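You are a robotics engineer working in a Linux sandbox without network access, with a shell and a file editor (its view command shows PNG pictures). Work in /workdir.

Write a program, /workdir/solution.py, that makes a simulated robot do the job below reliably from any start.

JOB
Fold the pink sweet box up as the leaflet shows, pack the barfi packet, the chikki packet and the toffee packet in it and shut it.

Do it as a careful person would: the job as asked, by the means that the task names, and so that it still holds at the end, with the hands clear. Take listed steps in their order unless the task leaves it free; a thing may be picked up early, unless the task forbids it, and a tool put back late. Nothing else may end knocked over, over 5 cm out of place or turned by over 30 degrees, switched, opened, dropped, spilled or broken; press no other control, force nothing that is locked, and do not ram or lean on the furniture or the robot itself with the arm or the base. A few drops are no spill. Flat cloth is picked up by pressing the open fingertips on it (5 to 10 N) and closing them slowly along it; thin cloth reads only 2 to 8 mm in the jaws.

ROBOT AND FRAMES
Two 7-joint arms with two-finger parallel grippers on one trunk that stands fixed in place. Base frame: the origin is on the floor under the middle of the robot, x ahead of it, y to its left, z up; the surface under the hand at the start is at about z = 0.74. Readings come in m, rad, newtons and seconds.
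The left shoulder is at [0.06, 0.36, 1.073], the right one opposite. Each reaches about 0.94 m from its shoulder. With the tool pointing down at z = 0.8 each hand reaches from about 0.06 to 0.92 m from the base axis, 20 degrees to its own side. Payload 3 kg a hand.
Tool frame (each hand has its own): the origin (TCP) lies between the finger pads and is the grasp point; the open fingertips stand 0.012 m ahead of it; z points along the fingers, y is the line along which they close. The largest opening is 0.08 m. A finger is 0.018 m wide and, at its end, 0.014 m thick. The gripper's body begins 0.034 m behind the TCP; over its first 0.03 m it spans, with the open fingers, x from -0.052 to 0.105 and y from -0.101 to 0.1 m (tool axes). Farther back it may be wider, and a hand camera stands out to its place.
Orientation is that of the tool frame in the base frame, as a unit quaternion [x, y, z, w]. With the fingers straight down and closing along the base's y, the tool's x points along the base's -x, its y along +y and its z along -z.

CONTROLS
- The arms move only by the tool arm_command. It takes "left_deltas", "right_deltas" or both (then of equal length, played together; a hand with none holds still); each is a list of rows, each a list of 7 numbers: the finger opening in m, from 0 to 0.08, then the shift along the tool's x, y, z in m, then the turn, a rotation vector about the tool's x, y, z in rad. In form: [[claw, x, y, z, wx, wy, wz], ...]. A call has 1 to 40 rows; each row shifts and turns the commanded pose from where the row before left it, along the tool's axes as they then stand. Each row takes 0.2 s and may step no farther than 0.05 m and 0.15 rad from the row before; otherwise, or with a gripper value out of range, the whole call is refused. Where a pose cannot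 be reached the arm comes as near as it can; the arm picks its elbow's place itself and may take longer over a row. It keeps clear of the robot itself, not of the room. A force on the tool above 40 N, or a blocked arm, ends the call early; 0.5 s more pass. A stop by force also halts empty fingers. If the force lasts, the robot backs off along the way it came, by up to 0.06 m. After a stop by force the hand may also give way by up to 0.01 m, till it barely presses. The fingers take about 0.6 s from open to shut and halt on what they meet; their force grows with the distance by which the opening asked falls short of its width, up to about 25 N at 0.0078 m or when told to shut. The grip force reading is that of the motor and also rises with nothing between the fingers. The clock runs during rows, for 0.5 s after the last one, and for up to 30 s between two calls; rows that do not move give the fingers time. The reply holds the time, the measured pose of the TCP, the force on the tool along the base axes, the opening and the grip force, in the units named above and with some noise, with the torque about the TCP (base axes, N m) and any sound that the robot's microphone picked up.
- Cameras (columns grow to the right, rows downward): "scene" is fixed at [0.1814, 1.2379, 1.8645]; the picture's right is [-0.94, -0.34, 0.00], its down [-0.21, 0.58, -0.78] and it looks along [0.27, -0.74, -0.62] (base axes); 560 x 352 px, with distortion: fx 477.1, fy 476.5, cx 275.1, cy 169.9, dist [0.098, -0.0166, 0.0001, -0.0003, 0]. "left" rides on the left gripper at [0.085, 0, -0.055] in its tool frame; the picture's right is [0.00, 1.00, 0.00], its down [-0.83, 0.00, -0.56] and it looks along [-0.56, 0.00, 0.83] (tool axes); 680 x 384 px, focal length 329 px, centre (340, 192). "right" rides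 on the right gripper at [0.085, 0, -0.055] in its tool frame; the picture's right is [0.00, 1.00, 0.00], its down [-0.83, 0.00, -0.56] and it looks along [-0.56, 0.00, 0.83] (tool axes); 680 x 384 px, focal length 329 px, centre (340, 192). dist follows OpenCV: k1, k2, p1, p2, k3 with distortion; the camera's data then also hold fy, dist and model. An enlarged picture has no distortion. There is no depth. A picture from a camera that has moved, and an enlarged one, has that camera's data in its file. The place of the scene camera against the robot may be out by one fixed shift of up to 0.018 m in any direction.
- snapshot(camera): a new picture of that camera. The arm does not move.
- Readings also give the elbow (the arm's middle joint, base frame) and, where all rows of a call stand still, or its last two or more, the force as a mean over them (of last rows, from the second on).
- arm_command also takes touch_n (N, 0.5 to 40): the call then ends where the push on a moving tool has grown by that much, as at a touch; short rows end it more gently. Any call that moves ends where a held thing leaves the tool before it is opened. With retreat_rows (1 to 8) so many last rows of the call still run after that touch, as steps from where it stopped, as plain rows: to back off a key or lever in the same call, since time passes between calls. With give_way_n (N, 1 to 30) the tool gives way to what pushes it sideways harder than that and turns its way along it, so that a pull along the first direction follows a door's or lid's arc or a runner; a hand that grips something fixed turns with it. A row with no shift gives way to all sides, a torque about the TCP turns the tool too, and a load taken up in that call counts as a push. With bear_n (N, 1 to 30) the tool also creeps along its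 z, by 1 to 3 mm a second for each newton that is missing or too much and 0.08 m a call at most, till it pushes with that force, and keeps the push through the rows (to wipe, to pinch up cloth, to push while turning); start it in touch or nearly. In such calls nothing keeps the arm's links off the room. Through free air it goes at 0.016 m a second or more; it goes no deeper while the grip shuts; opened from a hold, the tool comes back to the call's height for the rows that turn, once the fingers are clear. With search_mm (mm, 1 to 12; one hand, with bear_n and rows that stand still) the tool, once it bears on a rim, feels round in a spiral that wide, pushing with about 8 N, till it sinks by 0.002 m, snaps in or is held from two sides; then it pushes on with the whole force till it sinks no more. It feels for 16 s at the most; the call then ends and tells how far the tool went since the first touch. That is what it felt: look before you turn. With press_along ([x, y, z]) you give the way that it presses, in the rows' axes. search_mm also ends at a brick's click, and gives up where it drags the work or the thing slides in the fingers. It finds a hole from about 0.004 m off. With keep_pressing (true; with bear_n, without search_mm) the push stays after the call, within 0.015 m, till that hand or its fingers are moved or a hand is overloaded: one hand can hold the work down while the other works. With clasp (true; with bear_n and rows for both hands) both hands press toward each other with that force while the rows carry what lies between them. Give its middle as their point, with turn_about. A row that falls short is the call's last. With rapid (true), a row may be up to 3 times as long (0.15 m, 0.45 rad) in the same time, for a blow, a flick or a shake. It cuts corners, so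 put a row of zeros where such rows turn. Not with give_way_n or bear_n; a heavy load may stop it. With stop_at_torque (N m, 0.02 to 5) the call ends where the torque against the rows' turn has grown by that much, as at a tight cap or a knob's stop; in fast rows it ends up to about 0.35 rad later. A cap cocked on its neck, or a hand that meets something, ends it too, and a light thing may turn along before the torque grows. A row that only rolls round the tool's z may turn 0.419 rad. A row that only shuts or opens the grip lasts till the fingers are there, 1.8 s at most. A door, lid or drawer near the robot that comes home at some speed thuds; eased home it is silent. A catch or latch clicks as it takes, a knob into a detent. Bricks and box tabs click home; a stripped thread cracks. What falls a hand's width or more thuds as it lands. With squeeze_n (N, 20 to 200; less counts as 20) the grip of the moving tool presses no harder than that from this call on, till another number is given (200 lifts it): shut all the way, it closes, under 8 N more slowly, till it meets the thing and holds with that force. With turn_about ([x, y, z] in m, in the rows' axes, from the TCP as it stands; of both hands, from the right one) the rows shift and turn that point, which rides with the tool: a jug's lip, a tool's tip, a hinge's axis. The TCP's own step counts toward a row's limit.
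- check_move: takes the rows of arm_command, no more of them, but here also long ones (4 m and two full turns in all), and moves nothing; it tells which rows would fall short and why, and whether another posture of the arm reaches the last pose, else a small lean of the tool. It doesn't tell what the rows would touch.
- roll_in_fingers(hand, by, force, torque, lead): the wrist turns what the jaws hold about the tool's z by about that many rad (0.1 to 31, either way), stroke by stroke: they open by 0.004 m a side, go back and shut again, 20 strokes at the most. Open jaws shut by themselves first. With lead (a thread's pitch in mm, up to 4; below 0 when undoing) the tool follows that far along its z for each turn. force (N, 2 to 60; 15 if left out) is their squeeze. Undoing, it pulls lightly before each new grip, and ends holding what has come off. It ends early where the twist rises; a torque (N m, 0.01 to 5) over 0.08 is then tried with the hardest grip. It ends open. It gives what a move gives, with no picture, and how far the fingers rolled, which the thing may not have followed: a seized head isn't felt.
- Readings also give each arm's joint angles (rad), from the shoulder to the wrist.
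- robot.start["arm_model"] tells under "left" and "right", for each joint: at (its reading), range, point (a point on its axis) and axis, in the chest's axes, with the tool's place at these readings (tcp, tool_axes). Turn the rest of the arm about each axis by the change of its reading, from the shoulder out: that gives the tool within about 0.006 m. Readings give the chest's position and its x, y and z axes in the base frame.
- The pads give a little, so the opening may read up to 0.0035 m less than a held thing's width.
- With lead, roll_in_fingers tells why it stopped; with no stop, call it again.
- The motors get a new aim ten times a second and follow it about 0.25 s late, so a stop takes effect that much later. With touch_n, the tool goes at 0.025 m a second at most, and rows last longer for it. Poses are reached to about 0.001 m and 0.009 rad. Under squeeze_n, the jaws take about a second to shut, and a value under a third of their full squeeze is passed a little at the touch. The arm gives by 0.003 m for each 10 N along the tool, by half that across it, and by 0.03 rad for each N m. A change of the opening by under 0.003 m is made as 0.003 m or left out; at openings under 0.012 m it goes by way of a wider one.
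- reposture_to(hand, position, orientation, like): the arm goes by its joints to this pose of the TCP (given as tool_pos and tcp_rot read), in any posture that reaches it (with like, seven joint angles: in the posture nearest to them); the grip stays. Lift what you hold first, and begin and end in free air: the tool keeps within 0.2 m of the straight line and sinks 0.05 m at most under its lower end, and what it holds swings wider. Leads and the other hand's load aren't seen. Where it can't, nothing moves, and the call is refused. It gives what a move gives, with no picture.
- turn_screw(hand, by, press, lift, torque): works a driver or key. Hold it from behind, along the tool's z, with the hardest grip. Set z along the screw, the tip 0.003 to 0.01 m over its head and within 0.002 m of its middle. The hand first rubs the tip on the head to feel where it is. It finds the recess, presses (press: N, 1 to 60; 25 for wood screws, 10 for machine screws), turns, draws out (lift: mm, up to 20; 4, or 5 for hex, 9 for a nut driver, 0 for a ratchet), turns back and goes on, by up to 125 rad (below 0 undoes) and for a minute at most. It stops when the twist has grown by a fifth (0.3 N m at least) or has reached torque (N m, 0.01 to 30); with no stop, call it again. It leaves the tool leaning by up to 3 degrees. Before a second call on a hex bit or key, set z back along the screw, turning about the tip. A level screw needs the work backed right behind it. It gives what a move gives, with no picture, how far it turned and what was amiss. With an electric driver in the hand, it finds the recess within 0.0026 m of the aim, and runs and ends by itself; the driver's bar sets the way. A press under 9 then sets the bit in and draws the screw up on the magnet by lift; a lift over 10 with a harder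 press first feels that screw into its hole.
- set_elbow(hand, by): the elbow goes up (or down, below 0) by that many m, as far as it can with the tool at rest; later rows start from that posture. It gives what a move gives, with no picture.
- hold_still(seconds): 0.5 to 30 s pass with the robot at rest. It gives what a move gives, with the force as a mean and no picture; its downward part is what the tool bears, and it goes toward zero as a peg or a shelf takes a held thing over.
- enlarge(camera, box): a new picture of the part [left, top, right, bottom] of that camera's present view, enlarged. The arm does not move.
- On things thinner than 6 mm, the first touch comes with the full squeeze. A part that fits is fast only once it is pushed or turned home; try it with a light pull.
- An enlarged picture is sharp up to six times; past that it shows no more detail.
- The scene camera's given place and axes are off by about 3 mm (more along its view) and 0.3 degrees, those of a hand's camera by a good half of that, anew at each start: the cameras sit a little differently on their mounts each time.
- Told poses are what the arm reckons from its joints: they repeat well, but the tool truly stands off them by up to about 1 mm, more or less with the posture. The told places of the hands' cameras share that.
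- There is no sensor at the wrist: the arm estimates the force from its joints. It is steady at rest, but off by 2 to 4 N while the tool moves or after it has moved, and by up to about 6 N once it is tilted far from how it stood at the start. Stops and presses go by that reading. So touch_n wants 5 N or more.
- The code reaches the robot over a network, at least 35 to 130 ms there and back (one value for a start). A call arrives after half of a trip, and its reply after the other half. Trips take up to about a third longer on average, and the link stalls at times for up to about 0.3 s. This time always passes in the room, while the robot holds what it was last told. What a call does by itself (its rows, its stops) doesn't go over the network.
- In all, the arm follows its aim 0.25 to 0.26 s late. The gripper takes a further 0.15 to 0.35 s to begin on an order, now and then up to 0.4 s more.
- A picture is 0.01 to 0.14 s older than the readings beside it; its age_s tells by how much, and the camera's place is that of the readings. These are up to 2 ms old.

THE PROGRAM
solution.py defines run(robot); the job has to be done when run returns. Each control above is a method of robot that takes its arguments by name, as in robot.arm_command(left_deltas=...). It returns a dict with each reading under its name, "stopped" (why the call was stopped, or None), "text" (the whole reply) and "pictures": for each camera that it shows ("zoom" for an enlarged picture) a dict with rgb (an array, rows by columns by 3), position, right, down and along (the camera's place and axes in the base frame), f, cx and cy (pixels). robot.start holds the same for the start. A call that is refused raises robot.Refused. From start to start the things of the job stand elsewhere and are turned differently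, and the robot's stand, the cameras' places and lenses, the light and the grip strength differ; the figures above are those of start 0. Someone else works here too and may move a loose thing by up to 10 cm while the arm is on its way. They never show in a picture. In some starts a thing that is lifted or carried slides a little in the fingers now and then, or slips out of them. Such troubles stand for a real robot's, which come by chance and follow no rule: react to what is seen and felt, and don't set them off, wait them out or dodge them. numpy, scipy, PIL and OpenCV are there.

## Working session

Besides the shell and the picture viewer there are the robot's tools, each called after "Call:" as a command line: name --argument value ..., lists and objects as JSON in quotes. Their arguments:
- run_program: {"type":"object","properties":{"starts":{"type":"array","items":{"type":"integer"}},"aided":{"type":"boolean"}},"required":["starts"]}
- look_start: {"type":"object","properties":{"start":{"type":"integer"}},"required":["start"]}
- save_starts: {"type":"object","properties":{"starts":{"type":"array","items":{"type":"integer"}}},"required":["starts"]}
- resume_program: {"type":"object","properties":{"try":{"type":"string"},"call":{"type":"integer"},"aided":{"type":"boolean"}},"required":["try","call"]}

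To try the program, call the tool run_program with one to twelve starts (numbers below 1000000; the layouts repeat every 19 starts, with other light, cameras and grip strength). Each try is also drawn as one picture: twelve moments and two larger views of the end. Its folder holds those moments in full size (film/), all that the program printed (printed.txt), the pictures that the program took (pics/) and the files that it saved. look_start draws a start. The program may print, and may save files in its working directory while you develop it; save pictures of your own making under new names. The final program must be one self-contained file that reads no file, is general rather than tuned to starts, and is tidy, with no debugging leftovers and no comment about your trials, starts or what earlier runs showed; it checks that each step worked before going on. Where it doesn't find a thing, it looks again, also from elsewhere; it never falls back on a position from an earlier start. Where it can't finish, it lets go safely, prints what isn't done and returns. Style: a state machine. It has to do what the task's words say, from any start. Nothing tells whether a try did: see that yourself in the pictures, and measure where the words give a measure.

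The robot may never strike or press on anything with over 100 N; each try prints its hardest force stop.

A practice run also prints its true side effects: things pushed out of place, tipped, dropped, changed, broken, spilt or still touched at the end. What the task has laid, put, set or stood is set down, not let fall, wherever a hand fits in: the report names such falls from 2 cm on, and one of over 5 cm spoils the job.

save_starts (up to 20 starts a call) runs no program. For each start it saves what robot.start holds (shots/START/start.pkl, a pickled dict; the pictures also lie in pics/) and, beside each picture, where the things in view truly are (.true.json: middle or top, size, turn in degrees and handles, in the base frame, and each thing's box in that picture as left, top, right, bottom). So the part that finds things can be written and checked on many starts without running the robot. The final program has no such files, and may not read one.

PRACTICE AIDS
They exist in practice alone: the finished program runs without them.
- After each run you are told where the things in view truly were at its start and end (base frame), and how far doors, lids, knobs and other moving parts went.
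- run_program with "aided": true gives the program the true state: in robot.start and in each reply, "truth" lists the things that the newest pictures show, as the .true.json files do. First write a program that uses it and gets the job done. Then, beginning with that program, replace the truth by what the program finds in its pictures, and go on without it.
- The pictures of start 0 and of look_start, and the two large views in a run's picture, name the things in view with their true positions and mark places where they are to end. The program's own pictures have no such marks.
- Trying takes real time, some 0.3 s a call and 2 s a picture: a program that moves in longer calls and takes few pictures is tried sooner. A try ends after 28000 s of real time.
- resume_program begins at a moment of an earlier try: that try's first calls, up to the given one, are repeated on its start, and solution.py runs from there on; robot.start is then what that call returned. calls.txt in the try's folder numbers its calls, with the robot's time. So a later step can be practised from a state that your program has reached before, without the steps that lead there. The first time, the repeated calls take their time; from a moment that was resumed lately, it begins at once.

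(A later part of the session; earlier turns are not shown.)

```bash
cd /workdir && ls && wc -l src/*.py && cat src/a_model.py src/b_arms.py
```

```text
dev
pics
runs
shots
solution.py
src
start0
  123 src/a_model.py
  166 src/b_arms.py
  353 src/c_vision.py
  300 src/d_folds.py
  388 src/e_job.py
   89 src/z_dev.py
 1419 total
"""Fold a roll-end tuck-top box from its flat blank, pack three packets and shut it.

Lengths are in mm and angles in degrees. The box frame has its origin on the table under
the middle of the box's floor, u toward the lid, v to the left and z up. A side is +1 for
left and -1 for right, both for the box's parts and for the hands.
"""
import cv2
import numpy as np
from scipy.spatial.transform import Rotation

LEFT, RIGHT = 1, -1
NAME = {LEFT: "left", RIGHT: "right"}
U, V, Z = np.eye(3)


class Failed(Exception):
    """A step cannot be done."""


# ---------------------------------------------------------------- geometry

def sin(a):
    return np.sin(np.radians(a))


def cos(a):
    return np.cos(np.radians(a))


def vec(*values):
    return np.array(values, float)


def turn(axis, angle=1.0):
    return Rotation.from_rotvec(np.asarray(axis, float) * angle, degrees=True).as_matrix()


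def turn_of(R):
    return Rotation.from_matrix(R).as_rotvec(degrees=True)


def tilt(R, toward, angle):
    """Lean the wrist toward a level direction."""
    return turn(np.cross(Z, toward), angle) @ R


def facing(azimuth, lean_u=0.0, lean_v=0.0):
    """Fingers down, the camera on the side of the azimuth, the wrist leaning along u and v."""
    return turn((-lean_v, lean_u, 0)) @ turn(Z, azimuth + 180) @ np.diag([-1.0, 1.0, -1.0])


# ---------------------------------------------------------------- the box

HALF_CARD = 1.4
HINGE_U, EAR_V, WALL_V = 54.0, 90.0, 93.3
RIM_Z, LID_LENGTH = 72.4, 104.7


def blank_panels():
    """name: (parent, point on the hinge, hinge axis, outline on the flat blank)"""
    def rectangle(u0, u1, v0, v1):
        return [(u0, v0), (u1, v0), (u1, v1), (u0, v1)]

    notch = [(-124.4 + 11 * sin(a), 11 * cos(a)) for a in range(0, 181, 45)]
    flap = [(229.7, 77), (274, 77), (288, 71), (294, 57)]
    ear = [(57, 90), (122.3, 90), (120.8, 115), (106.2, 139.5), (61, 139.5), (57, 135.5)]
    inner = [(51, 171.1), (48, 239.3), (39, 239.3), (37, 242.5), (20, 242.5), (18, 239.3)]
    wing = [(127, 82.2), (131, 97), (136, 107), (147, 122), (158, 133), (172, 143.3),
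            (200, 143.3), (223, 82.2)]
    panels = {
        "floor": (None, (0, 0), U, rectangle(-54, 54, -93.3, 93.3)),
        "front": ("floor", (-54, 0), V, [(-54, -90), (-54, 90), (-124.4, 90), *notch, (-124.4, -90)]),
        "back": ("floor", (54, 0), -V, rectangle(54, 125, -90, 90)),
        "lid": ("back", (125, 0), -V, rectangle(125, 229.7, -82.5, 82.5)),
        "flap": ("lid", (229.7, 0), -V, flap + [(u, -v) for u, v in flap[::-1]]),
    }
    for side, name in NAME.items():
        for part, parent, outline in (
                ("front ear", "front", [(-u, v) for u, v in ear]),
                ("back ear", "back", ear),
                ("outer wall", "floor", rectangle(-55.5, 55.5, 93.3, 164.2)),
                ("wall top", f"{name} outer wall", rectangle(-55.5, 55.5, 164.2, 171.1)),
                ("inner wall", f"{name} wall top", inner + [(-u, v) for u, v in inner[::-1]]),
                ("wing", "lid", wing)):
            panels[f"{name} {part}"] = (parent, (0, side * outline[0][1]), side * U,
                                        [(u, side * v) for u, v in outline])
    return panels


PANELS = blank_panels()
HINGES = list(PANELS)[1:]


class Box:
    """Where the box stands and how far each of its creases is folded."""

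    def __init__(self, origin, yaw, angles=None):
        self.origin, self.yaw = np.array(origin, float), float(yaw)
        self.angles = dict(angles or dict.fromkeys(HINGES, 0.0))
        self.axes = turn(Z, yaw)

    def placed(self, x, y, yaw):
        return Box((x, y, self.origin[2]), yaw, self.angles)

    def folded(self, angles):
        return Box(self.origin, self.yaw, {**self.angles, **angles})

    def to_base(self, p):
        return self.origin + np.asarray(p, float) @ self.axes.T

    def from_base(self, p):
        return (np.asarray(p, float) - self.origin) @ self.axes

    def frames(self):
        """For each panel, the turn and shift from the flat blank to the base frame."""
        frames = {"floor": (self.axes, self.origin + HALF_CARD * Z)}
        for name in HINGES:
            parent, point, axis, _ = PANELS[name]
            R0, t0 = frames[parent]
            R, p = turn(axis, self.angles[name]), vec(*point, 0)
            frames[name] = (R0 @ R, R0 @ (p - R @ p) + t0)
        return tuple(np.array(x) for x in zip(*frames.values()))


# ---------------------------------------------------------------- the arms

WORK_MIDDLE = (520, 100, 740)
TIP = (0, 0, 12)
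FINGER = 13.5
POSTURE = {LEFT: [-0.6, 0.3, 0.45, 2.1, 0, 0.85, -1.6], RIGHT: [0.1, 0.4, 0.6, 1.9, 0, 0.85, -0.9]}
CAMERA, CAMERA_PITCH = (85, 0, -55), 34


def pose(p, R, opening=None, point=TIP):
    """The tool pose that puts a point of the hand at p; opening None leaves the jaws alone."""
    return np.asarray(p, float) - R @ point, R, opening


def camera_pose(eye, azimuth, pitch):
    """The hand camera at eye, looking pitch degrees off straight down, away from the azimuth."""
    R = tilt(facing(azimuth), vec(cos(azimuth), sin(azimuth), 0), pitch - CAMERA_PITCH)
    return pose(eye, R, 80, CAMERA)


def hand_blocks(opening):
    """Blocks round a hand's fingers, body, camera and wrist, in its tool frame."""
    blocks = [[(-54, 34), (-104, 104), (-100, -32)], [(30, 107), (-24, 24), (-92, -38)],
              [(-50, 50), (-50, 50), (-280, -100)]]
    for way in (1, -1):
        blocks += [[(-12, 12), sorted(way * (opening / 2 + vec(-3, wide))), depth]
                   for wide, depth in ((17, (-8, 16)), (29, (-34, -8)))]
    return np.array(blocks, float)


class Arms:
    """Moves the hands to poses given in the frame of self.box."""

    def __init__(self, robot):
        self.robot, self.reply = robot, robot.start
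        self.box = Box(WORK_MIDDLE, 0)
        self.aim = {side: self.measured(side) for side in NAME}
        self.opening = {side: min(self.width(side), 80) for side in NAME}
        self.doubt = dict.fromkeys(NAME, (0, 0))
        self.sounds = ""

    def reading(self, side, name):
        return np.array(self.reply[f"{NAME[side]}_{name}"])

    def measured(self, side):
        return (1000 * self.reading(side, "tool_pos"),
                Rotation.from_quat(self.reading(side, "tcp_rot")).as_matrix())

    def width(self, side):
        return 1000 * float(self.reading(side, "gripper_width"))

    def force(self, side):
        return self.reading(side, "force") @ self.box.axes

    def where(self, side, point=TIP):
        p, R = self.measured(side)
        return self.box.from_base(p + R @ point)

    def aimed(self, side):
        p, R = self.aim[side]
        return self.box.from_base(p), self.box.axes.T @ R

    def accept(self, reply):
        self.reply = reply
        self.sounds += str(reply.get("heard") or "")

    def wait(self, seconds):
        self.accept(self.robot.hold_still(seconds=seconds))

    def raise_elbow(self, side):
        self.accept(self.robot.set_elbow(hand=NAME[side], by=0.2))

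    def settle(self, side):
        """Bring the arm to its working posture, the elbow a little outward; the hand stays."""
        if np.abs(self.reading(side, "joint angles") - POSTURE[side])[[0, 2]].max() > 0.35:
            p, R = self.aim[side]
            self.accept(self.robot.reposture_to(
                hand=NAME[side], position=(p / 1000).tolist(), like=POSTURE[side],
                orientation=Rotation.from_matrix(R).as_quat().tolist()))

    def subdivide(self, paths, step, swing):
        """Base-frame paths of equal length, cut into rows short enough for the robot."""
        rows = {side: [(*self.aim[side], self.opening[side])] for side in paths}
        for targets in zip(*paths.values()):
            legs = [(rows[side], p - rows[side][-1][0], g, turn_of(rows[side][-1][1].T @ R))
                    for side, (p, R, g) in zip(paths, targets)]
            count = max(max(1, np.linalg.norm(shift) / step, np.linalg.norm(twist) / swing)
                        for _, shift, _, twist in legs)
            count = int(np.ceil(count - 1e-6))
            for row, shift, g, twist in legs:
                p, R, last = row[-1]
                row += [(p + shift * k / count, R @ turn(twist, k / count), last if g is None else g)
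                        for k in range(1, count + 1)]
        return rows

    def move_both(self, paths, step=40, swing=7.5, **options):
        """Play the paths together; tells whether a touch asked for ended the move."""
        box = self.box
        paths = {side: [(box.to_base(p), box.axes @ R, g) for p, R, g in path]
                 for side, path in paths.items()}
        while any(paths.values()):
            rows = self.subdivide(paths, step, swing)
            paths = {side: row[41:] for side, row in rows.items()}
            deltas = {f"{NAME[side]}_deltas": [
                [float(x) for x in (g / 1000, *((p - p0) @ R0 / 1000), *np.radians(turn_of(R0.T @ R)))]
                for (p0, R0, _), (p, R, g) in zip(row, row[1:41])] for side, row in rows.items()}
            self.accept(self.robot.arm_command(**deltas, **options))
            stopped = self.reply["stopped"]
            touched = bool(stopped) and "as was asked" in stopped
            for side, row in rows.items():
                p, R, self.opening[side] = row[:41][-1]
                self.aim[side] = p, R
                if (stopped and not touched) or f"{NAME[side]} hand out of reach" in self.reply["text"]:
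                    self.aim[side], self.doubt[side] = self.measured(side), (1, 1)
                elif touched or "bear_n" in options:
                    self.aim[side], self.doubt[side] = (self.measured(side)[0], R), (1, self.doubt[side][1])
            if touched:
                return True
            if stopped:
                raise Failed(f"a move was stopped: {stopped}")
        return False

    def move(self, side, *path, **options):
        return self.move_both({side: path}, **options)

    def travel(self, side, *path, **options):
        """A move that ends in free air, where the reading shows what the robot's own aim is."""
        self.move(side, *path, **options)
        (p, R), (q, Q) = self.aim[side], self.measured(side)
        shift, twist = q - p, turn_of(Q @ R.T)
        share = np.maximum(self.doubt[side], (np.linalg.norm(shift) > 3.5, np.linalg.norm(twist) > 1.1))
        self.aim[side] = p + share[0] * shift, turn(twist, share[1]) @ R
        self.doubt[side] = share / (1 + share)

    def nudge(self, side, shift, opening=None, step=3, **options):
        p, R = self.aimed(side)
        return self.move(side, (p + shift, R, opening), step=step, **options)

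    def set_jaws(self, side, opening, **options):
        self.nudge(side, 0, opening, **options)

    def rise(self, side, z):
        p, R = self.aimed(side)
        self.travel(side, (p + Z * max(5, z - self.where(side)[2]), R, None), step=20)

    def bear_down(self, side, newtons, rounds=3):
        """Shift the aim till the hand pushes straight down with this force."""
        for k in range(rounds):
            excess = self.force(side) - newtons * Z
            if k and np.abs(excess).max() < 2:
                break
            self.nudge(side, excess / (3.5, 3.5, 2.5) + U * excess[2] * 0.08)

    def press_on(self, side, u, v, R, newtons, opening=80):
        """Set the fingertips down on flat card and bear on it."""
        p = vec(u, v, 2 * HALF_CARD)
        self.travel(side, pose(p + 100 * Z, R, opening), pose(p + 9 * Z, R), step=30)
        if not self.nudge(side, -20 * Z, touch_n=5):
            raise Failed("there was no card under the fingers")
        self.bear_down(side, newtons)

    def lookout(self, side, out=200, z=230):
        """A pose beside the box, clear of it, from which the hand's camera sees it."""
        square = self.box.axes.T
        return pose(square @ vec(10, out * side, z), square @ facing(90 * side, 0, 10 * side), 80)
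```

Call:
resume_program --try "039_start1" --call 238 --aided true

```text
start 1: the program ran to its end; ended at 489 s after 54 calls; force stops 0; side effects: none; picture: runs/040_start1/film.png
truly, at the start (base frame, m): pink sweet box middle [0.513, 0.113, 0.741], turned -117.0 degrees; barfi packet middle [0.475, -0.241, 0.758], turned -129.0 degrees; pink sweet box inside top [0.517, 0.112, 0.743], turned -117.0 degrees; chikki packet middle [0.541, -0.295, 0.758], turned -129.0 degrees; toffee packet middle [0.607, -0.348, 0.758], turned -129.0 degrees; sweets board middle [0.541, -0.295, 0.745], turned -129.0 degrees; pink sweet box back wall middle [0.593, 0.073, 0.741], turned to -0.0 degrees (shut 90.0, open 0.0); pink sweet box left back ear middle [0.643, 0.175, 0.741], turned to 0.0 degrees (shut 90.0, open 0.0); pink sweet box left outer wall middle [0.572, 0.228, 0.741], turned to -0.0 degrees (shut 90.0, open 0.0); pink sweet box left wall top middle [0.589, 0.263, 0.741], turned to 0.0 degrees (shut 90.0, open 0.0); pink sweet box lid middle [0.671, 0.033, 0.741], turned to -0.0 degrees (shut 90.0, open 0.0); pink sweet box left lid wing middle [0.72, 0.13, 0.741], turned to 0.0 degrees (shut 90.0, open 0.0); pink sweet box front wall middle [0.434, 0.154, 0.741], turned to 0.0 degrees (shut 90.0, open 0.0); pink sweet box left front ear middle [0.486, 0.255, 0.741], turned to -0.0 degrees (shut 90.0, open 0.0); pink sweet box right back ear middle [0.54, -0.028, 0.741], turned to 0.0 degrees (shut 90.0, open 0.0); pink sweet box left inner wall middle [0.606, 0.297, 0.741], turned to 0.0 degrees (shut 90.0, open 0.0)
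truly, at the end (base frame, m): pink sweet box middle [0.58, 0.178, 0.741], turned -90.0 degrees; barfi packet middle [0.475, -0.241, 0.758], turned -129.0 degrees; pink sweet box inside top [0.584, 0.178, 0.743], turned -90.0 degrees; chikki packet middle [0.541, -0.295, 0.758], turned -129.0 degrees; toffee packet middle [0.607, -0.348, 0.758], turned -129.0 degrees; pink sweet box right lid wing middle [0.639, 0.069, 0.864], turned to -1.4 degrees (shut 90.0, open 0.0); pink sweet box left lid wing middle [0.637, 0.286, 0.864], turned to 1.4 degrees (shut 90.0, open 0.0); pink sweet box left wall top middle [0.58, 0.268, 0.813], turned to 85.3 degrees (shut 90.0, open 0.0); pink sweet box tuck flap middle [0.64, 0.178, 0.949], turned to 0.8 degrees (shut 90.0, open 0.0); pink sweet box right back ear middle [0.611, 0.085, 0.776], turned to 84.1 degrees (shut 90.0, open 0.0); pink sweet box left outer wall middle [0.58, 0.271, 0.777], turned to 89.6 degrees (shut 90.0, open 0.0); pink sweet box left inner wall middle [0.58, 0.264, 0.778], turned to 94.1 degrees (shut 90.0, open 0.0); pink sweet box lid middle [0.638, 0.178, 0.865], turned to 0.6 degrees (shut 90.0, open 0.0); pink sweet box left back ear middle [0.611, 0.268, 0.776], turned to 89.5 degrees (shut 90.0, open 0.0); pink sweet box right front ear middle [0.55, 0.086, 0.776], turned to 85.1 degrees (shut 90.0, open 0.0); pink sweet box left front ear middle [0.55, 0.268, 0.776], turned to 89.5 degrees (shut 90.0, open 0.0)
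truly, parts that move: pink sweet box back wall turns from 90 (shut) to 0 (open) degrees: -0 at the start, -0 to 142.4 on the way, 87.9 at the end; pink sweet box left back ear turns from 90 (shut) to 0 (open) degrees: 0 at the start, -13 to 146.2 on the way, 89.5 at the end; pink sweet box left outer wall turns from 90 (shut) to 0 (open) degrees: -0 at the start, -0 to 90.3 on the way, 89.6 at the end; pink sweet box left wall top turns from 90 (shut) to 0 (open) degrees: 0 at the start, 0 to 86.1 on the way, 85.3 at the end; pink sweet box lid turns from 90 (shut) to 0 (open) degrees: -0 at the start, -0.3 to 8.8 on the way, 0.6 at the end; pink sweet box left lid wing turns from 90 (shut) to 0 (open) degrees: 0 at the start, -1.5 to 5.6 on the way, 1.4 at the end; pink sweet box front wall turns from 90 (shut) to 0 (open) degrees: 0 at the start, 0 to 140.8 on the way, 89.9 at the end; pink sweet box left front ear turns from 90 (shut) to 0 (open) degrees: -0 at the start, -8.9 to 145.9 on the way, 89.5 at the end
The box is packed and shut.
```

```bash
cd /workdir && cat src/d_folds.py src/e_job.py
```

```text
# ---------------------------------------------------------------- the folds
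# Card springs back by about 60 degrees, so each crease is overfolded and held for a while.

def outer_edge(R, toward, opening):
    """The outer edge of the fingertip that lies toward this direction."""
    return vec(0, np.sign(toward @ R[:, 1]) * (opening / 2 + FINGER), 12)


def on_arc(hinge, outward, angle, radius, off=0.0):
    """A point of a panel that is folded up from the table; off is toward its outside."""
    return (vec(*hinge, HALF_CARD) + outward * (radius * cos(angle) + off * sin(angle))
            + Z * (radius * sin(angle) - off * cos(angle)))


def lift_edge(arms, side, hinge, outward, length, upright, newtons, opening, top, lean_rate):
    """Push a fingertip against a flat panel's free edge and take the edge up with it."""
    point, R = outer_edge(upright, -outward, opening), tilt(upright, -outward, 8)
    p = vec(*hinge, 0) + outward * (length + 6)
    arms.travel(side, pose(p + 90 * Z, R, opening, point), pose(p + 8 * Z, R, None, point), step=30)
    arms.move(side, pose(p - 2.4 * Z, R, None, point), step=3)
    p[2] = max(arms.where(side, point)[2] - 0.2, -0.7)
    arms.move(side, pose(p, R, None, point))
    push = {"bear_n": newtons, "press_along": (R.T @ -outward).tolist()}
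    arms.move(side, *7 * [pose(p, R, None, point)], **push)
    offset = arms.where(side, point) - on_arc(hinge, outward, 0, length)
    if offset @ outward > -8:
        arms.move(side, *[pose(on_arc(hinge, outward, a, length) + offset,
                               tilt(upright, -outward, 8 + lean_rate * a), None, point)
                          for a in range(4, top + 1, 4)], **push)
    arms.travel(side, pose(arms.where(side, point) + 30 * outward + 5 * Z, upright, None, point), step=10)


def push_front_over(arms, side):
    """Get a finger under the lifted front wall and push the wall well past upright."""
    hinge, R = (-HINGE_U, 50 * side), facing(90 * side)

    def at(angle, radius=59.4, shift=0):
        p = on_arc(hinge, -U, angle, radius, HALF_CARD)
        if angle < 90 and radius < 70:
            p = on_arc(hinge, -U, angle, 70.4, HALF_CARD) + U
            p[2] = max(2.5, p[2] - 10)
        return pose(p + shift, R, 80, outer_edge(R, U, 80))

    arms.travel(side, at(10, shift=90 * Z - 9 * U), at(10, shift=-9 * U), step=25)
    arms.move(side, *[at(a) for a in range(10, 143, 6)], step=8)
    arms.wait(7)
    arms.move(side, at(127), at(107, 62), at(92, 67), at(80, 95), step=10)


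def hook_back_up(arms):
    """With the front wall in the right hand: tip the blank and get the left jaws round the flap."""
    def hook(u, v, z, lean):
        return pose((u, v, z), turn(Z, 12) @ facing(180, 0, lean), 80, (9, 40, 0))

    def tipped(angle, slack):
        Q = turn(V, angle)
        p = vec(-HINGE_U + 348 * (1 - cos(angle)) - slack, 0, HALF_CARD + 348 * sin(angle))
        return pose(p + Q @ (-1, -62, 45), Q @ facing(-90, 0, -18))

    arms.travel(LEFT, hook(220, 230, 140, 40))
    arms.move(RIGHT, tipped(3, 3), tipped(8, 8), tipped(16, 8), tipped(24, 8), tipped(32, 8), step=15, swing=2.5)
    arms.travel(LEFT, hook(255, 150, 60, 40), hook(255, 110, 23, 40))
    arms.move(LEFT, hook(247, 77, 23, 40), step=6)
    if arms.width(RIGHT) < 1.5:
        raise Failed("the front wall slipped from the fingers")
    way_down = ((28, 34, 46), (22, 48, 58), (14, 60, 70), (6, 70, 80), (0, 70, 80))
    arms.move_both({LEFT: [hook(255 - a / 4, 77, z, lean) for a, z, lean in way_down],
                    RIGHT: [tipped(a, a / 4) for a, _, _ in way_down]}, step=12)


def swing_back_up(arms):
    """With the flap in the left jaws and the floor held: swing the back wall upright."""
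    def at(angle, shift=0):
        return pose(on_arc((HINGE_U, 77), U, angle, 201) + shift,
                    turn(Z, 12) @ facing(180, 0, max(70, 85 - angle / 4)), 80, (9, 40, 0))

    arms.move(LEFT, *[at(a) for a in range(28, 99, 10)], step=25)
    arms.wait(4)
    arms.move(LEFT, *[at(a) for a in range(88, 41, -10)], step=25)
    arms.move(LEFT, at(43, vec(0, 90, 10)), pose((130, 230, 270), facing(180, 0, 20)))


def push_back_over(arms):
    """Reach behind the half-raised lid and push the back wall well past upright."""
    def behind(p, azimuth=0, lean=0):
        return pose(p, facing(azimuth, lean), 0, (-9, 0, 12.6))

    def at(angle, radius):
        return behind(on_arc((HINGE_U, 15), U, angle, radius, HALF_CARD), 0, np.clip(angle / 4 - 10, 0, 20))

    swing = [at(a, 218) for a in range(41, 122, 8)]
    slide = [at(121 + 9 * k, 218 - 160 * k) for k in (0.25, 0.5, 0.75, 1)]
    arms.travel(LEFT, pose((130, 130, 290), facing(90), 0), behind((190, 60, 250), 30),
                behind((255, 15, 195)), behind((255, 15, 120)))
    arms.move(LEFT, *swing, step=25)
    arms.move(LEFT, *slide, step=15)
    arms.move(LEFT, at(138, 58), at(145.5, 58), step=2)
    arms.wait(7)
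    arms.move(LEFT, *slide[::-1], *swing[:3:-1], step=25)
    arms.move(LEFT, behind((130, 15, 275), 0, 8), behind((60, 200, 290), 60))


# ear angle: turn of the hand, its lean, height, radius, opening, outward lean, back wall's angle
BACK_EAR_PATH = np.array([
    [-5, 0, 42, 42, 40, 44, 0, 83], [15, 5, 38, 43, 40, 36, 0, 86], [30, 22, 29, 46, 39, 24, 0, 87],
    [45, 42, 21, 44, 39, 20, 0, 87], [60, 62, 15, 43, 39, 20, 0, 86], [90, 90, 8, 40, 40, 20, 6, 82],
    [120, 90, 4, 39, 41, 20, 12, 75], [150, 90, 3, 39, 42, 20, 12, 71]], float)


def fold_back_ear(arms, side):
    """Take the ear between the fingers, under the lid's wing, and turn it inward."""
    def at(angle, shift=0):
        swivel, lean, z, radius, opening, out, wall = (
            np.interp(angle, BACK_EAR_PATH[:, 0], column) for column in BACK_EAR_PATH.T[1:])
        R = tilt(facing(side * (90 + swivel)), vec(-sin(swivel), side * cos(swivel), 0), lean)
        R = tilt(R, side * V, out)
        ahead = radius * sin(angle) - HALF_CARD * cos(angle)
        p = vec(HINGE_U + ((z - HALF_CARD) * cos(wall) - ahead) / sin(wall),
                side * (EAR_V + radius * cos(angle) + HALF_CARD * sin(angle)), z)
        rear = np.sign(vec(cos(swivel), side * sin(swivel), 0) @ R[:, 1])
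        return pose(p + shift, R, opening, (-9 * np.clip((angle - swivel) / 10, 0, 1), rear * opening / 2, 12))

    R = facing(90 * side, 0, 42 * side)
    arms.travel(side, pose((42, 170 * side, 120), R, 80), pose((42, 162 * side, 46), R),
                pose((42, 130 * side, 42), R), step=25)
    arms.set_jaws(side, 44)
    for first, last in ((-5, 30), (30, 60), (60, 90), (90, 149)):
        arms.move(side, *[at(a) for a in np.linspace(first, last, 5)], step=8)
    arms.wait(6)
    R = facing(180, -6, 14 * side)
    arms.move(side, at(120), at(90), at(90, vec(-20, 0, 5)), pose((0, 82 * side, 82), R),
              pose((-5, 175 * side, 100), R), step=12)
    arms.move(side, pose((-30, 190 * side, 140), facing(90 * side, 0, 10 * side)))


def fold_front_ear(arms, side, top=148):
    """Sweep the ear inward with one finger, then squeeze it toward the front wall."""
    R, z = facing(90 * side, 0, 6 * side), 36

    def at(angle, shift=0):
        u = -HINGE_U + 39 * sin(angle) - HALF_CARD * cos(angle)
        u -= 30 + FINGER / 2 * (1 + np.clip(4 * cos(angle), -1, 1))
        v = EAR_V + 39 * cos(angle) + HALF_CARD * sin(angle) + 9 * min(4 * sin(angle), 1)
        return pose(vec(u, side * v, z) + shift, R, 60)

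    gap = 2 * HALF_CARD + 39 * sin(top)
    arms.travel(side, at(0, 80 * Z - 12 * U), at(0, -12 * U), step=30)
    arms.move(side, *[at(a) for a in range(0, 121, 10)], step=8)
    arms.move(side, pose((gap / 2 - 55.4, side * (EAR_V + 9 + 39 * cos(top)), z), R, gap), step=2)
    arms.wait(7)
    arms.move(side, pose((-45, 80 * side, z), R, 40), step=3)
    arms.move(side, pose((-45, 112 * side, z), R), step=8)
    arms.move(side, pose((-45, 112 * side, 100), R), pose((-45, 170 * side, 140), R), step=20)


def pull_back_upright(arms, side):
    """Draw the back wall forward by the lid's wing, so that its ears stand level."""
    R = facing(90 * side, 0, 12 * side)

    def at(u, v, z):
        return pose((u, side * v, z), R, 80, (0, 40 * np.sign(R[0, 1]), 12))

    arms.travel(side, at(60, 190, 170), at(125, 175, 125), at(125, 122, 125), step=30)
    arms.move(side, at(42, 122, 125), step=12)
    arms.move(side, at(85, 122, 125), at(85, 175, 130), step=15)


def wall_pose(side, v, z, lean, opening, finger, squeeze=False):
    """The hand across a side wall, placed by its inner finger's edge or its outer finger's pad."""
    R = tilt(facing(180), side * V, lean)
    point = (0, -side * (opening / 2 + FINGER) if finger == "inner" else side * opening / 2, 12)
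    return pose((-4, side * v, z), R, 0 if squeeze else opening, point)


def roll_side(arms, side):
    """Raise the side panel with the inner finger and roll it over the ears into the box."""
    lift_edge(arms, side, (0, 167 * side), side * V, 72.3, facing(180), 8, 65, 64, 0.35)
    arms.move(side, *[wall_pose(side, 250, z, 0, 65, "inner") for z in (30, 5)], step=10)
    arms.move(side, *[wall_pose(side, *row, 65, "inner") for row in (
        (236, 5, 0), (231, 13, 0), (226, 28, 4))], step=5)
    arms.move(side, *[wall_pose(side, *row, 65, "inner") for row in (
        (217, 50, 10), (204, 71, 17), (185, 90, 25), (159, 105, 33), (128, 112, 40), (98, 108, 45))], step=8)
    for rows in (((125, 43, 45, 65), (110, 45, 45, 65), (97, 47, 45, 65)),
                 ((97, 47, 36, 58), (97, 46, 27, 51), (97, 44, 18, 44), (97, 42, 9, 36), (97, 38, 0, 28))):
        arms.move(side, *[wall_pose(side, *row, "outer") for row in rows], step=8)
    arms.move(side, wall_pose(side, 95, 33, 0, 20, "outer"), step=3)
    arms.move(side, wall_pose(side, 95, 32, 0, 11, "outer"), step=3)
    z = 32
    for newtons in (14, 21, 28):
        while arms.force(side)[2] < newtons and z > 14:
            z -= 2
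            arms.move(side, wall_pose(side, 95, z, 0, 11, "outer"))
        if arms.sounds.count("click") > 1:
            break
        arms.move(side, wall_pose(side, 95.2, z - 0.5, 0, 11, "outer", squeeze=True))
        arms.move(side, wall_pose(side, 95, z, 0, 11, "outer"))
    arms.move(side, wall_pose(side, 102, 30, 0, 24, "outer"))
    arms.wait(0.5)
    arms.rise(side, 110)


def seat_side(arms, side):
    """Press on the rolled wall's top till its tabs are home."""
    R = facing(180)
    arms.move(side, pose((-3, 88 * side, 110), R, 0))
    arms.move(side, pose((-3, 88 * side, 79), R), step=10)
    for z in range(74, 63, -2):
        arms.move(side, pose((-3, 88 * side, z), R), step=3)
        if arms.force(side)[2] > 17:
            break
    arms.move(side, pose((-3, 88 * side, 110), R), pose((-10, 180 * side, 150), R), step=25)


def fold_wing(arms, side, top=155):
    """With the hand on its side, sweep the upright lid's wing in and squeeze it to the lid."""
    R = facing(90 * side, 0, 80 * side)

    def at(angle, radius, opening, du=0, dv=0):
        p = (HINGE_U - radius * sin(angle) + HALF_CARD * cos(angle) + du,
             side * (83.6 + radius * cos(angle) + HALF_CARD * sin(angle) + dv), 133)
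        return pose(p, R, opening, (0, -np.sign(R[0, 1]) * (opening / 2 + FINGER * (angle <= 90)), 12.6))

    for lean in (10, 35, 55, 70):
        arms.move(side, pose((40, 190 * side, 175), facing(90 * side, 0, lean * side), 60))
        arms.raise_elbow(side)
    arms.travel(side, at(0, 45, 60, 14, 40), at(0, 45, 60, 14), step=30)
    arms.move(side, *[at(*row) for row in (
        (0, 45, 60), (15, 45, 60, -3), (30, 45, 60, -5), (45, 46, 60, -5), (60, 47, 60, -4), (75, 49, 60, -2),
        (90, 50, 60), (105, 38, 60), (120, 40, 60))], step=6)
    arms.move(side, at(130, 39, 52), at(140, 39, 40), at(148, 39, 29),
              at(top, 39, 2 * HALF_CARD + 39 * sin(top)), step=4)
    arms.wait(6)
    arms.move(side, at(140, 39, 40), at(120, 40, 60), at(95, 38, 60), at(95, 38, 60, 0, 70),
              pose((20, 190 * side, 175), facing(90 * side, 0, 40 * side)), step=20)


def on_lid(lid, radius):
    """A point on the lid of the finished tray; at 0 the lid stands upright, at 90 it is shut."""
    return vec(HINGE_U - radius * sin(lid), 0, RIM_Z + radius * cos(lid))


def fold_flap(arms):
    """Pinch the flap and keep it upright while the lid is laid back: that folds both creases."""
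    def at(lid, lean=0, opening=None, lift=0):
        return pose(on_lid(lid, LID_LENGTH) + vec(-32 * sin(lean), 41, 32 * cos(lean) + lift),
                    facing(90, -lean), opening)

    lid, flap = arms.box.angles["lid"], arms.box.angles["flap"]
    arms.travel(LEFT, pose((20, 170, 270), facing(90), 50), at(lid, lift=62), step=30)
    arms.move(LEFT, at(lid, (lid + flap) / 2), step=20)
    arms.set_jaws(LEFT, 0)
    if arms.width(LEFT) < 1.5:
        raise Failed("the flap is not between the fingers")
    arms.move(LEFT, *[at(a) for a in np.linspace(lid, -90, 10)[1:]], at(-100, 7), at(-108, 15), at(-108, 22),
              step=12)
    arms.wait(6)
    arms.move(LEFT, at(-100, 10), at(-90, 3), at(-80), at(-70), step=12)
    arms.set_jaws(LEFT, 40)
    arms.rise(LEFT, 230)


def flap_guide(lid, flap, lean, radius=None, shift=0):
    """The left jaws astride the flap's crease: one finger drives the lid, one curls the flap."""
    if radius is None and lid + lean < 0:
        radius = 47 / sin(lid + flap + lean)
    elif radius is None:
        radius = (50 * cos(lid + lean) - 2.5) / sin(flap)
    a = lid + flap
    p = on_lid(lid, LID_LENGTH) + min(radius, 49) * vec(-sin(a), 0, cos(a)) + HALF_CARD * vec(cos(a), 0, sin(a))
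    p += vec(cos(lean), 0, -sin(lean)) * (25 + FINGER * np.clip((90 - lean - a) / 20, 0, 1))
    return pose(p + 30 * V + shift, facing(90, lean), 50, (0, 0, 12.6))


def lid_press(lid, inset, lean):
    """The left hand's rear finger on the lid, this far in from the flap's crease."""
    p = on_lid(lid, LID_LENGTH - inset) + HALF_CARD * vec(cos(lid), 0, sin(lid))
    return pose(p + vec(-25 * cos(lean), 30, 25 * sin(lean)), facing(90, lean), 50, (0, 0, 12.6))


def catch_lid(arms):
    """Bring the laid-back lid forward, with its flap curled, till the wings are over the tray."""
    lid, flap = arms.box.angles["lid"], arms.box.angles["flap"]
    arms.travel(LEFT, pose((130, 150, 260), facing(90), 50), flap_guide(lid, flap, 0, 46, 10 * U + 60 * Z),
                flap_guide(lid, flap, 0, 46, 10 * U))
    arms.move(LEFT, flap_guide(lid, flap, 0, 46), flap_guide(-52, 85, 10, 47), flap_guide(-45, 100, 18, 47),
              flap_guide(-35, 112, 25), flap_guide(-28, 115, 24), step=8)


def tuck_lid(arms):
    """Lower the lid till the flap is behind the front wall, then press it shut."""
    arms.move(LEFT, *[flap_guide(*row) for row in (
        (-15, 116, 21), (0, 117, 18), (10, 118, 14), (20, 119, 10), (30, 120, 3), (40, 120, -4),
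        (46, 121, -9), (52, 121, -14), (56, 119, -17), (60, 115, -20))], step=6)
    arms.move(LEFT, *[lid_press(*row) for row in (
< truncated lines 298-336 >
...ide in (LEFT, RIGHT):
            yield f"roll the {NAME[side]} wall", lambda: self.is_rolled(side), lambda: self.roll(side)
        for side in (RIGHT, LEFT):
            crease = f"{NAME[side]} wing"
            yield fold(f"fold the {crease}", side, [crease], (0, 110), 78, self.fold_wing, side)
        yield fold("fold the flap", LEFT, ["flap"], (0, 100), 55, self.fold_flap)
        for level, packet in enumerate(PACKETS):
            yield (f"pack the {packet.name} packet", lambda: self.is_packed(packet, level),
                   lambda: self.pack(packet, level))
        yield fold("shut the lid", LEFT, ["lid"], (-80, 95), 85, self.shut)

    # ---- looking

    def picture(self, side):
        hands = [(*self.arms.measured(s), hand_blocks(self.arms.width(s))) for s in NAME]
        data = self.robot.snapshot(camera=NAME[side])["pictures"][NAME[side]]
        return Picture(data, self.mounts[side], hands)

    def view(self, side, eye, azimuth, pitch):
        """Take a picture from a place in the base frame."""
        box = self.arms.box
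        self.arms.travel(side, camera_pose(box.from_base(eye), azimuth - box.yaw, pitch))
        return self.picture(side)

    def park(self, side, *place):
        arms = self.arms
        p, R = arms.aimed(side)
        if side == RIGHT and (arms.box.axes @ R)[1, 0] > 0.3:
            arms.move(side, (p + 60 * (Z - V), facing(180), None))
        arms.travel(side, arms.lookout(side, *place))
        if "meet the other arm" in arms.reply["text"]:
            arms.nudge(side, 70 * side * V + 20 * Z, step=15)
            arms.travel(side, arms.lookout(side, *place))

    def look(self, side, creases=(), span=None):
        """Find the box with this hand's camera; gives the fold of the creases named."""
        if side == self.holder:
            self.let_go()
        for place in ((), (260, 330), (150, 380)):
            self.park(side, *place)
            box, share = self.card.locate(self.arms.box, self.picture(side), creases, span)
            if share > 0.45:
                self.arms.box = box
                return box.angles[creases[0]] if creases else None
        raise Failed("the box is not to be seen")

    def expect(self, angles):
        self.arms.box = self.arms.box.folded(angles)

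    # ---- holding the box

    def let_go(self):
        arms, side, grip = self.arms, self.holder, self.grip
        self.holder = self.grip = None
        if side:
            if grip != "press":
                arms.bear_down(side, 0, rounds=1)
                arms.set_jaws(side, 30)
            arms.rise(side, 180)
            arms.move(side, pose((-50, 180 * side, 210), facing(90 * side, 0, 10 * side)))
            self.park(side)

    def press(self, side, u, v, R, newtons, opening=80):
        if (self.holder, self.grip) == (side, "press"):
            self.arms.rise(side, 60)
        else:
            self.let_go()
        self.holder, self.grip = side, "press"
        self.arms.press_on(side, u, v, R, newtons, opening)

    def pinch(self, side, v, lean, station, newtons=12, opening=45):
        """Hold the box by its front wall, and slide it to the station."""
        arms, R = self.arms, facing(90 * side, 0, lean * side)
        if (self.holder, self.grip) != (side, v) or arms.width(side) < 1.5:
            self.let_go()
            self.park(side)
            arms.settle(side)
            u = -59 - 50 * cos(arms.box.angles["front"])
            arms.travel(side, pose((-65, 170 * side, 210), R, opening), pose((-62, v * side, 180), R),
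                        pose((u, v * side, 110), R))
            self.holder, self.grip = side, "press"
            before = arms.box
            self.look(-side)
            if np.linalg.norm(arms.box.origin - before.origin) > 8:
                raise Failed("the box has been moved")
            touched = arms.move(side, pose((u, v * side, 46), R), step=5, touch_n=6)
            z = arms.where(side)[2] + 2 if touched else 46
            if z > 58:
                raise Failed("the fingers did not get round the front wall")
            arms.move(side, pose((-55, v * side, z), R, 0))
            self.grip = v
            if not 1.5 < arms.width(side) < 6:
                raise Failed("the front wall is not between the fingers")
            self.expect({"front": 89.5})
        self.slide(pose((-55, v * side, max(47, arms.where(side)[2])), R), *station)
        if newtons:
            arms.bear_down(side, newtons)
        self.look(-side)
        arms.settle(-side)

    def slide(self, grip, x, y):
        """Draw the box back, across, square and forward, which keeps it off the leaflet."""
        arms, side = self.arms, self.holder
        (x0, y0, _), yaw = arms.box.origin, arms.box.yaw
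        if max(abs(x - x0), abs(y - y0), 3 * abs(yaw)) > 12:
            for place in ((min(x, x0), y0, yaw), (min(x, x0), y, yaw), (min(x, x0), y, 0), (x, y, 0)):
                arms.box = arms.box.placed(*place)
                arms.move_both({side: [grip], -side: [arms.lookout(-side)]}, step=12, swing=2.3)

    def clear_hands(self):
        """Let go of everything and take both hands out of the way."""
        arms = self.arms
        for side in sorted(NAME, key=lambda s: s == self.holder):
            if side == self.holder:
                self.let_go()
            elif arms.where(side)[2] < 220:
                arms.set_jaws(side, min(80, arms.width(side) + 12))
                arms.nudge(side, -70 * arms.aimed(side)[1][:, 2], step=15)
                arms.rise(side, 260)
            self.park(side)

    # ---- the tray

    def survey(self):
        arms = self.arms
        arms.rise(RIGHT, 280)
        for x, y in ((400, 130), (380, 260), (480, 0)):
            picture = self.view(LEFT, (x, y, arms.box.origin[2] + 440), 180, 22)
            middle = pink_middle(picture, arms.box.origin[2])
            if middle is not None:
                box, share = self.card.locate(Box(middle, 0), picture, shift=140, swing=180)
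                if share > 0.7:
                    arms.box = box
                    self.leaflet = leaflet_foot(picture, self.card.faces(box, picture), 90, 420)
                    return
        raise Failed("the blank is not to be seen")

    def calibrate(self):
        """Two views of the flat blank from each hand show how the cameras sit on their mounts."""
        arms, views = self.arms, []
        for side in (LEFT, RIGHT):
            self.park(-side, 330, 260)
            views.append((side, self.view(side, arms.box.origin + (-110, 0, 340), 180, 22)))
            self.park(side)
            views.append((side, self.picture(side)))
        self.park(LEFT)
        box, mounts = self.card.calibrate(self.card.locate(arms.box, views[0][1])[0], views)
        self.calibrated = all(self.card.evidence(box, picture)[1] > 0.75 for _, picture in views)
        if self.calibrated:
            arms.box, self.mounts = box, mounts
        else:
            self.look(LEFT)

    def lift_front(self, side):
        self.press(-side, 60, -50 * side, facing(-90 * side, 0, -15 * side), 27)
        self.look(side)
        lift_edge(self.arms, side, (-HINGE_U, 40 * side), -U, 70.4, facing(90 * side), 10, 80, 45, 0.2)
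        self.expect({"front": 13})

    def fold_front(self, side):
        self.press(-side, 135, -55 * side, facing(-90 * side, 0, -15 * side), 25)
        self.look(side)
        push_front_over(self.arms, side)
        self.expect({"front": 83})

    def raise_back(self):
        arms = self.arms
        self.pinch(RIGHT, 62, 18, (min(535, self.leaflet - 322), 180), newtons=0)
        hook_back_up(arms)
        arms.set_jaws(RIGHT, 30)
        self.grip = "press"
        arms.rise(RIGHT, 110)
        arms.press_on(RIGHT, -26, -70, facing(180, 2, -15), 20, opening=0)
        swing_back_up(arms)
        self.expect({"back": 46, "front": 83})

    def fold_back(self):
        self.let_go()
        self.press(RIGHT, 0, -200, facing(-90), 25)
        self.look(LEFT)
        push_back_over(self.arms)
        self.expect({"back": 82})

    def hold_for(self, side):
        """The other hand holds the tray where this one has room at its side."""
        self.pinch(-side, 62, 18, (585, 265 if side == RIGHT else 180))

    def fold_ear(self, side, crease, action):
        self.hold_for(side)
        action(self.arms, side)
        self.expect({crease: 85, "back": 72})

    def straighten_back(self):
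        self.hold_for(LEFT)
        pull_back_upright(self.arms, LEFT)
        self.expect({"back": 85})

    def is_rolled(self, side):
        creases = [f"{NAME[side]} {part}" for part in SIDE_PANELS]
        if self.look(side, creases, (0, 90)) < 80:
            return False
        self.expect(dict.fromkeys(creases + [f"{NAME[side]} {end} ear" for end in ("front", "back")], 90))
        return side in self.seated

    def roll(self, side):
        arms = self.arms
        self.hold_for(side)
        arms.sounds = ""
        if arms.box.angles[f"{NAME[side]} outer wall"] < 80:
            arms.move(side, pose((0, 270 * side, 170), facing(180), 65))
            roll_side(arms, side)
        else:
            arms.move(side, pose((-10, 180 * side, 150), facing(180), 0))
        seat_side(arms, side)
        if "click" in arms.sounds:
            self.seated.add(side)
        self.expect({f"{NAME[side]} {part}": 90 for part in SIDE_PANELS})

    # ---- the lid

    def lid_station(self):
        return np.clip(self.leaflet - 215, 500, 560), 165

    def fold_wing(self, side):
        self.pinch(-side, *((62, 18) if side == RIGHT else (28, 8)), self.lid_station())
        fold_wing(self.arms, side)
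        self.expect({f"{NAME[side]} wing": 90})

    def fold_flap(self):
        self.pinch(RIGHT, 28, 8, self.lid_station())
        fold_flap(self.arms)
        self.expect({"lid": -65, "flap": 71})

    def shut(self):
        arms = self.arms
        self.park(RIGHT)
        self.pinch(RIGHT, 33, 8, self.lid_station(), opening=26)
        catch_lid(arms)
        arms.bear_down(RIGHT, 0, rounds=1)
        arms.set_jaws(RIGHT, 30)
        self.holder = self.grip = None
        arms.rise(RIGHT, 95)
        arms.move(RIGHT, pose((-100, -60, 100), facing(-90, 0, -8)), pose((-100, -220, 180), facing(-90)))
        tuck_lid(arms)
        self.expect({"lid": 90, "flap": 88})

    # ---- the packets

    def spot(self, packet, picture, middle, reach):
        place, share = packet.fit(picture, packet.guess(picture, middle, reach))
        return place if share > 0.55 else None

    def is_packed(self, packet, level):
        if packet not in self.tried:
            return False
        arms = self.arms
        self.look(LEFT)
        top = arms.box.to_base((0, 0, 3 + packet.THICK * (level + 1)))
        place = self.spot(packet, self.view(RIGHT, top + (-25, 0, 250), 180, 15), top, 110)
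        return place is not None and (np.abs(arms.box.from_base(place[:3])) < (35, 50, 68)).all()

    def find(self, packet):
        """Look over the table for the packet, then measure it from straight above."""
        z = self.arms.box.origin[2] + 25
        for x, y in ((470, -280), (560, -130), (400, -380), (430, -20)):
            place = self.spot(packet, self.view(RIGHT, (x, y, z + 380), 180, 20), (x + 140, y, z), 320)
            if place is not None:
                azimuth = (place[3] - 70) % 180 + 70
                picture = self.view(RIGHT, place[:3] + 240 * Z, azimuth, 12)
                place = self.spot(packet, picture, place[:3], 150)
            if place is not None:
                return place
        raise Failed(f"the {packet.name} packet is not to be seen")

    def pack(self, packet, level):
        """The lowest packet is held by one end with the other hanging down, to reach the floor."""
        arms = self.arms
        self.let_go()
        self.park(RIGHT)
        self.park(LEFT, 260, 230)
        place = self.find(packet)
        offset, pitch = (42, 15) if level == 0 else (0, 0)
        self.tried.add(packet)
        self.pick(packet, place, offset, pitch)
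        self.put(packet, offset, (41, 36, 43)[level])

    def pick(self, packet, place, offset, pitch):
        arms = self.arms
        azimuth = (place[3] - 70) % 180 + 70 - arms.box.yaw
        along = vec(cos(azimuth), sin(azimuth), 0)
        R = tilt(facing(azimuth), -along, pitch)
        p = arms.box.from_base(place[:3]) - offset * along
        arms.travel(RIGHT, pose(p + 110 * Z, R, packet.width + 22), pose(p + 45 * Z, R))
        again, share = packet.fit(self.picture(RIGHT), place)
        if share < 0.4 or np.linalg.norm((again - place)[:2]) > 7:
            raise Failed(f"the {packet.name} packet has been moved")
        arms.move(RIGHT, pose(p + 8 * Z, R), step=15)
        arms.move(RIGHT, pose(p - 28 * Z, R), step=4, touch_n=6)
        if arms.where(RIGHT)[2] > p[2] - 6:
            raise Failed(f"the fingers did not get round the {packet.name} packet")
        arms.nudge(RIGHT, 6.5 * Z)
        arms.set_jaws(RIGHT, 0, squeeze_n=20)
        arms.rise(RIGHT, 130)
        self.check_grip(packet)

    def check_grip(self, packet):
        if abs(self.arms.width(RIGHT) - packet.width) > 6:
            raise Failed(f"the {packet.name} packet is not in the fingers")

    def put(self, packet, offset, height):
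        arms, R = self.arms, facing(90, -7)
        arms.move(RIGHT, pose((-30, -190, 150), R), step=30)
        self.look(LEFT)
        self.check_grip(packet)
        p = vec(5, -offset, height)
        arms.travel(RIGHT, pose(p - 110 * R[:, 2], R), step=30)
        self.check_grip(packet)
        arms.move(RIGHT, pose(p - 45 * R[:, 2], R), step=12)
        arms.move(RIGHT, pose(p, R), step=4, touch_n=6)
        arms.set_jaws(RIGHT, arms.width(RIGHT) + 6)
        arms.wait(0.5)
        arms.move(RIGHT, pose(p - 130 * R[:, 2], R), step=20)


def run(robot):
    job = Job(robot)
    steps = job.steps()
    state = "next"
    while state != "end":
        try:
            if state == "next":
                step, tries = next(steps, None), 0
                state = "check" if step else "finish"
            elif state == "check":
                state = "next" if step[1]() else "act"
            elif state == "act":
                tries += 1
                if tries > TRIES:
                    state = "finish"
                else:
                    step[2]()
                    state = "check"
            elif state == "recover":
                tries += 0.25
                job.clear_hands()
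                state = "check" if tries < TRIES + 1 else "finish"
            else:
                state = "end"
                print(f"Not done: {step[0]} and what follows." if step else "The box is packed and shut.")
                job.clear_hands()
        except (Failed, robot.Refused) as trouble:
            print(f"{step[0] if step else 'finish'}: {trouble}")
            if state != "end":
                state = "recover" if tries < TRIES + 1 else "finish"
```

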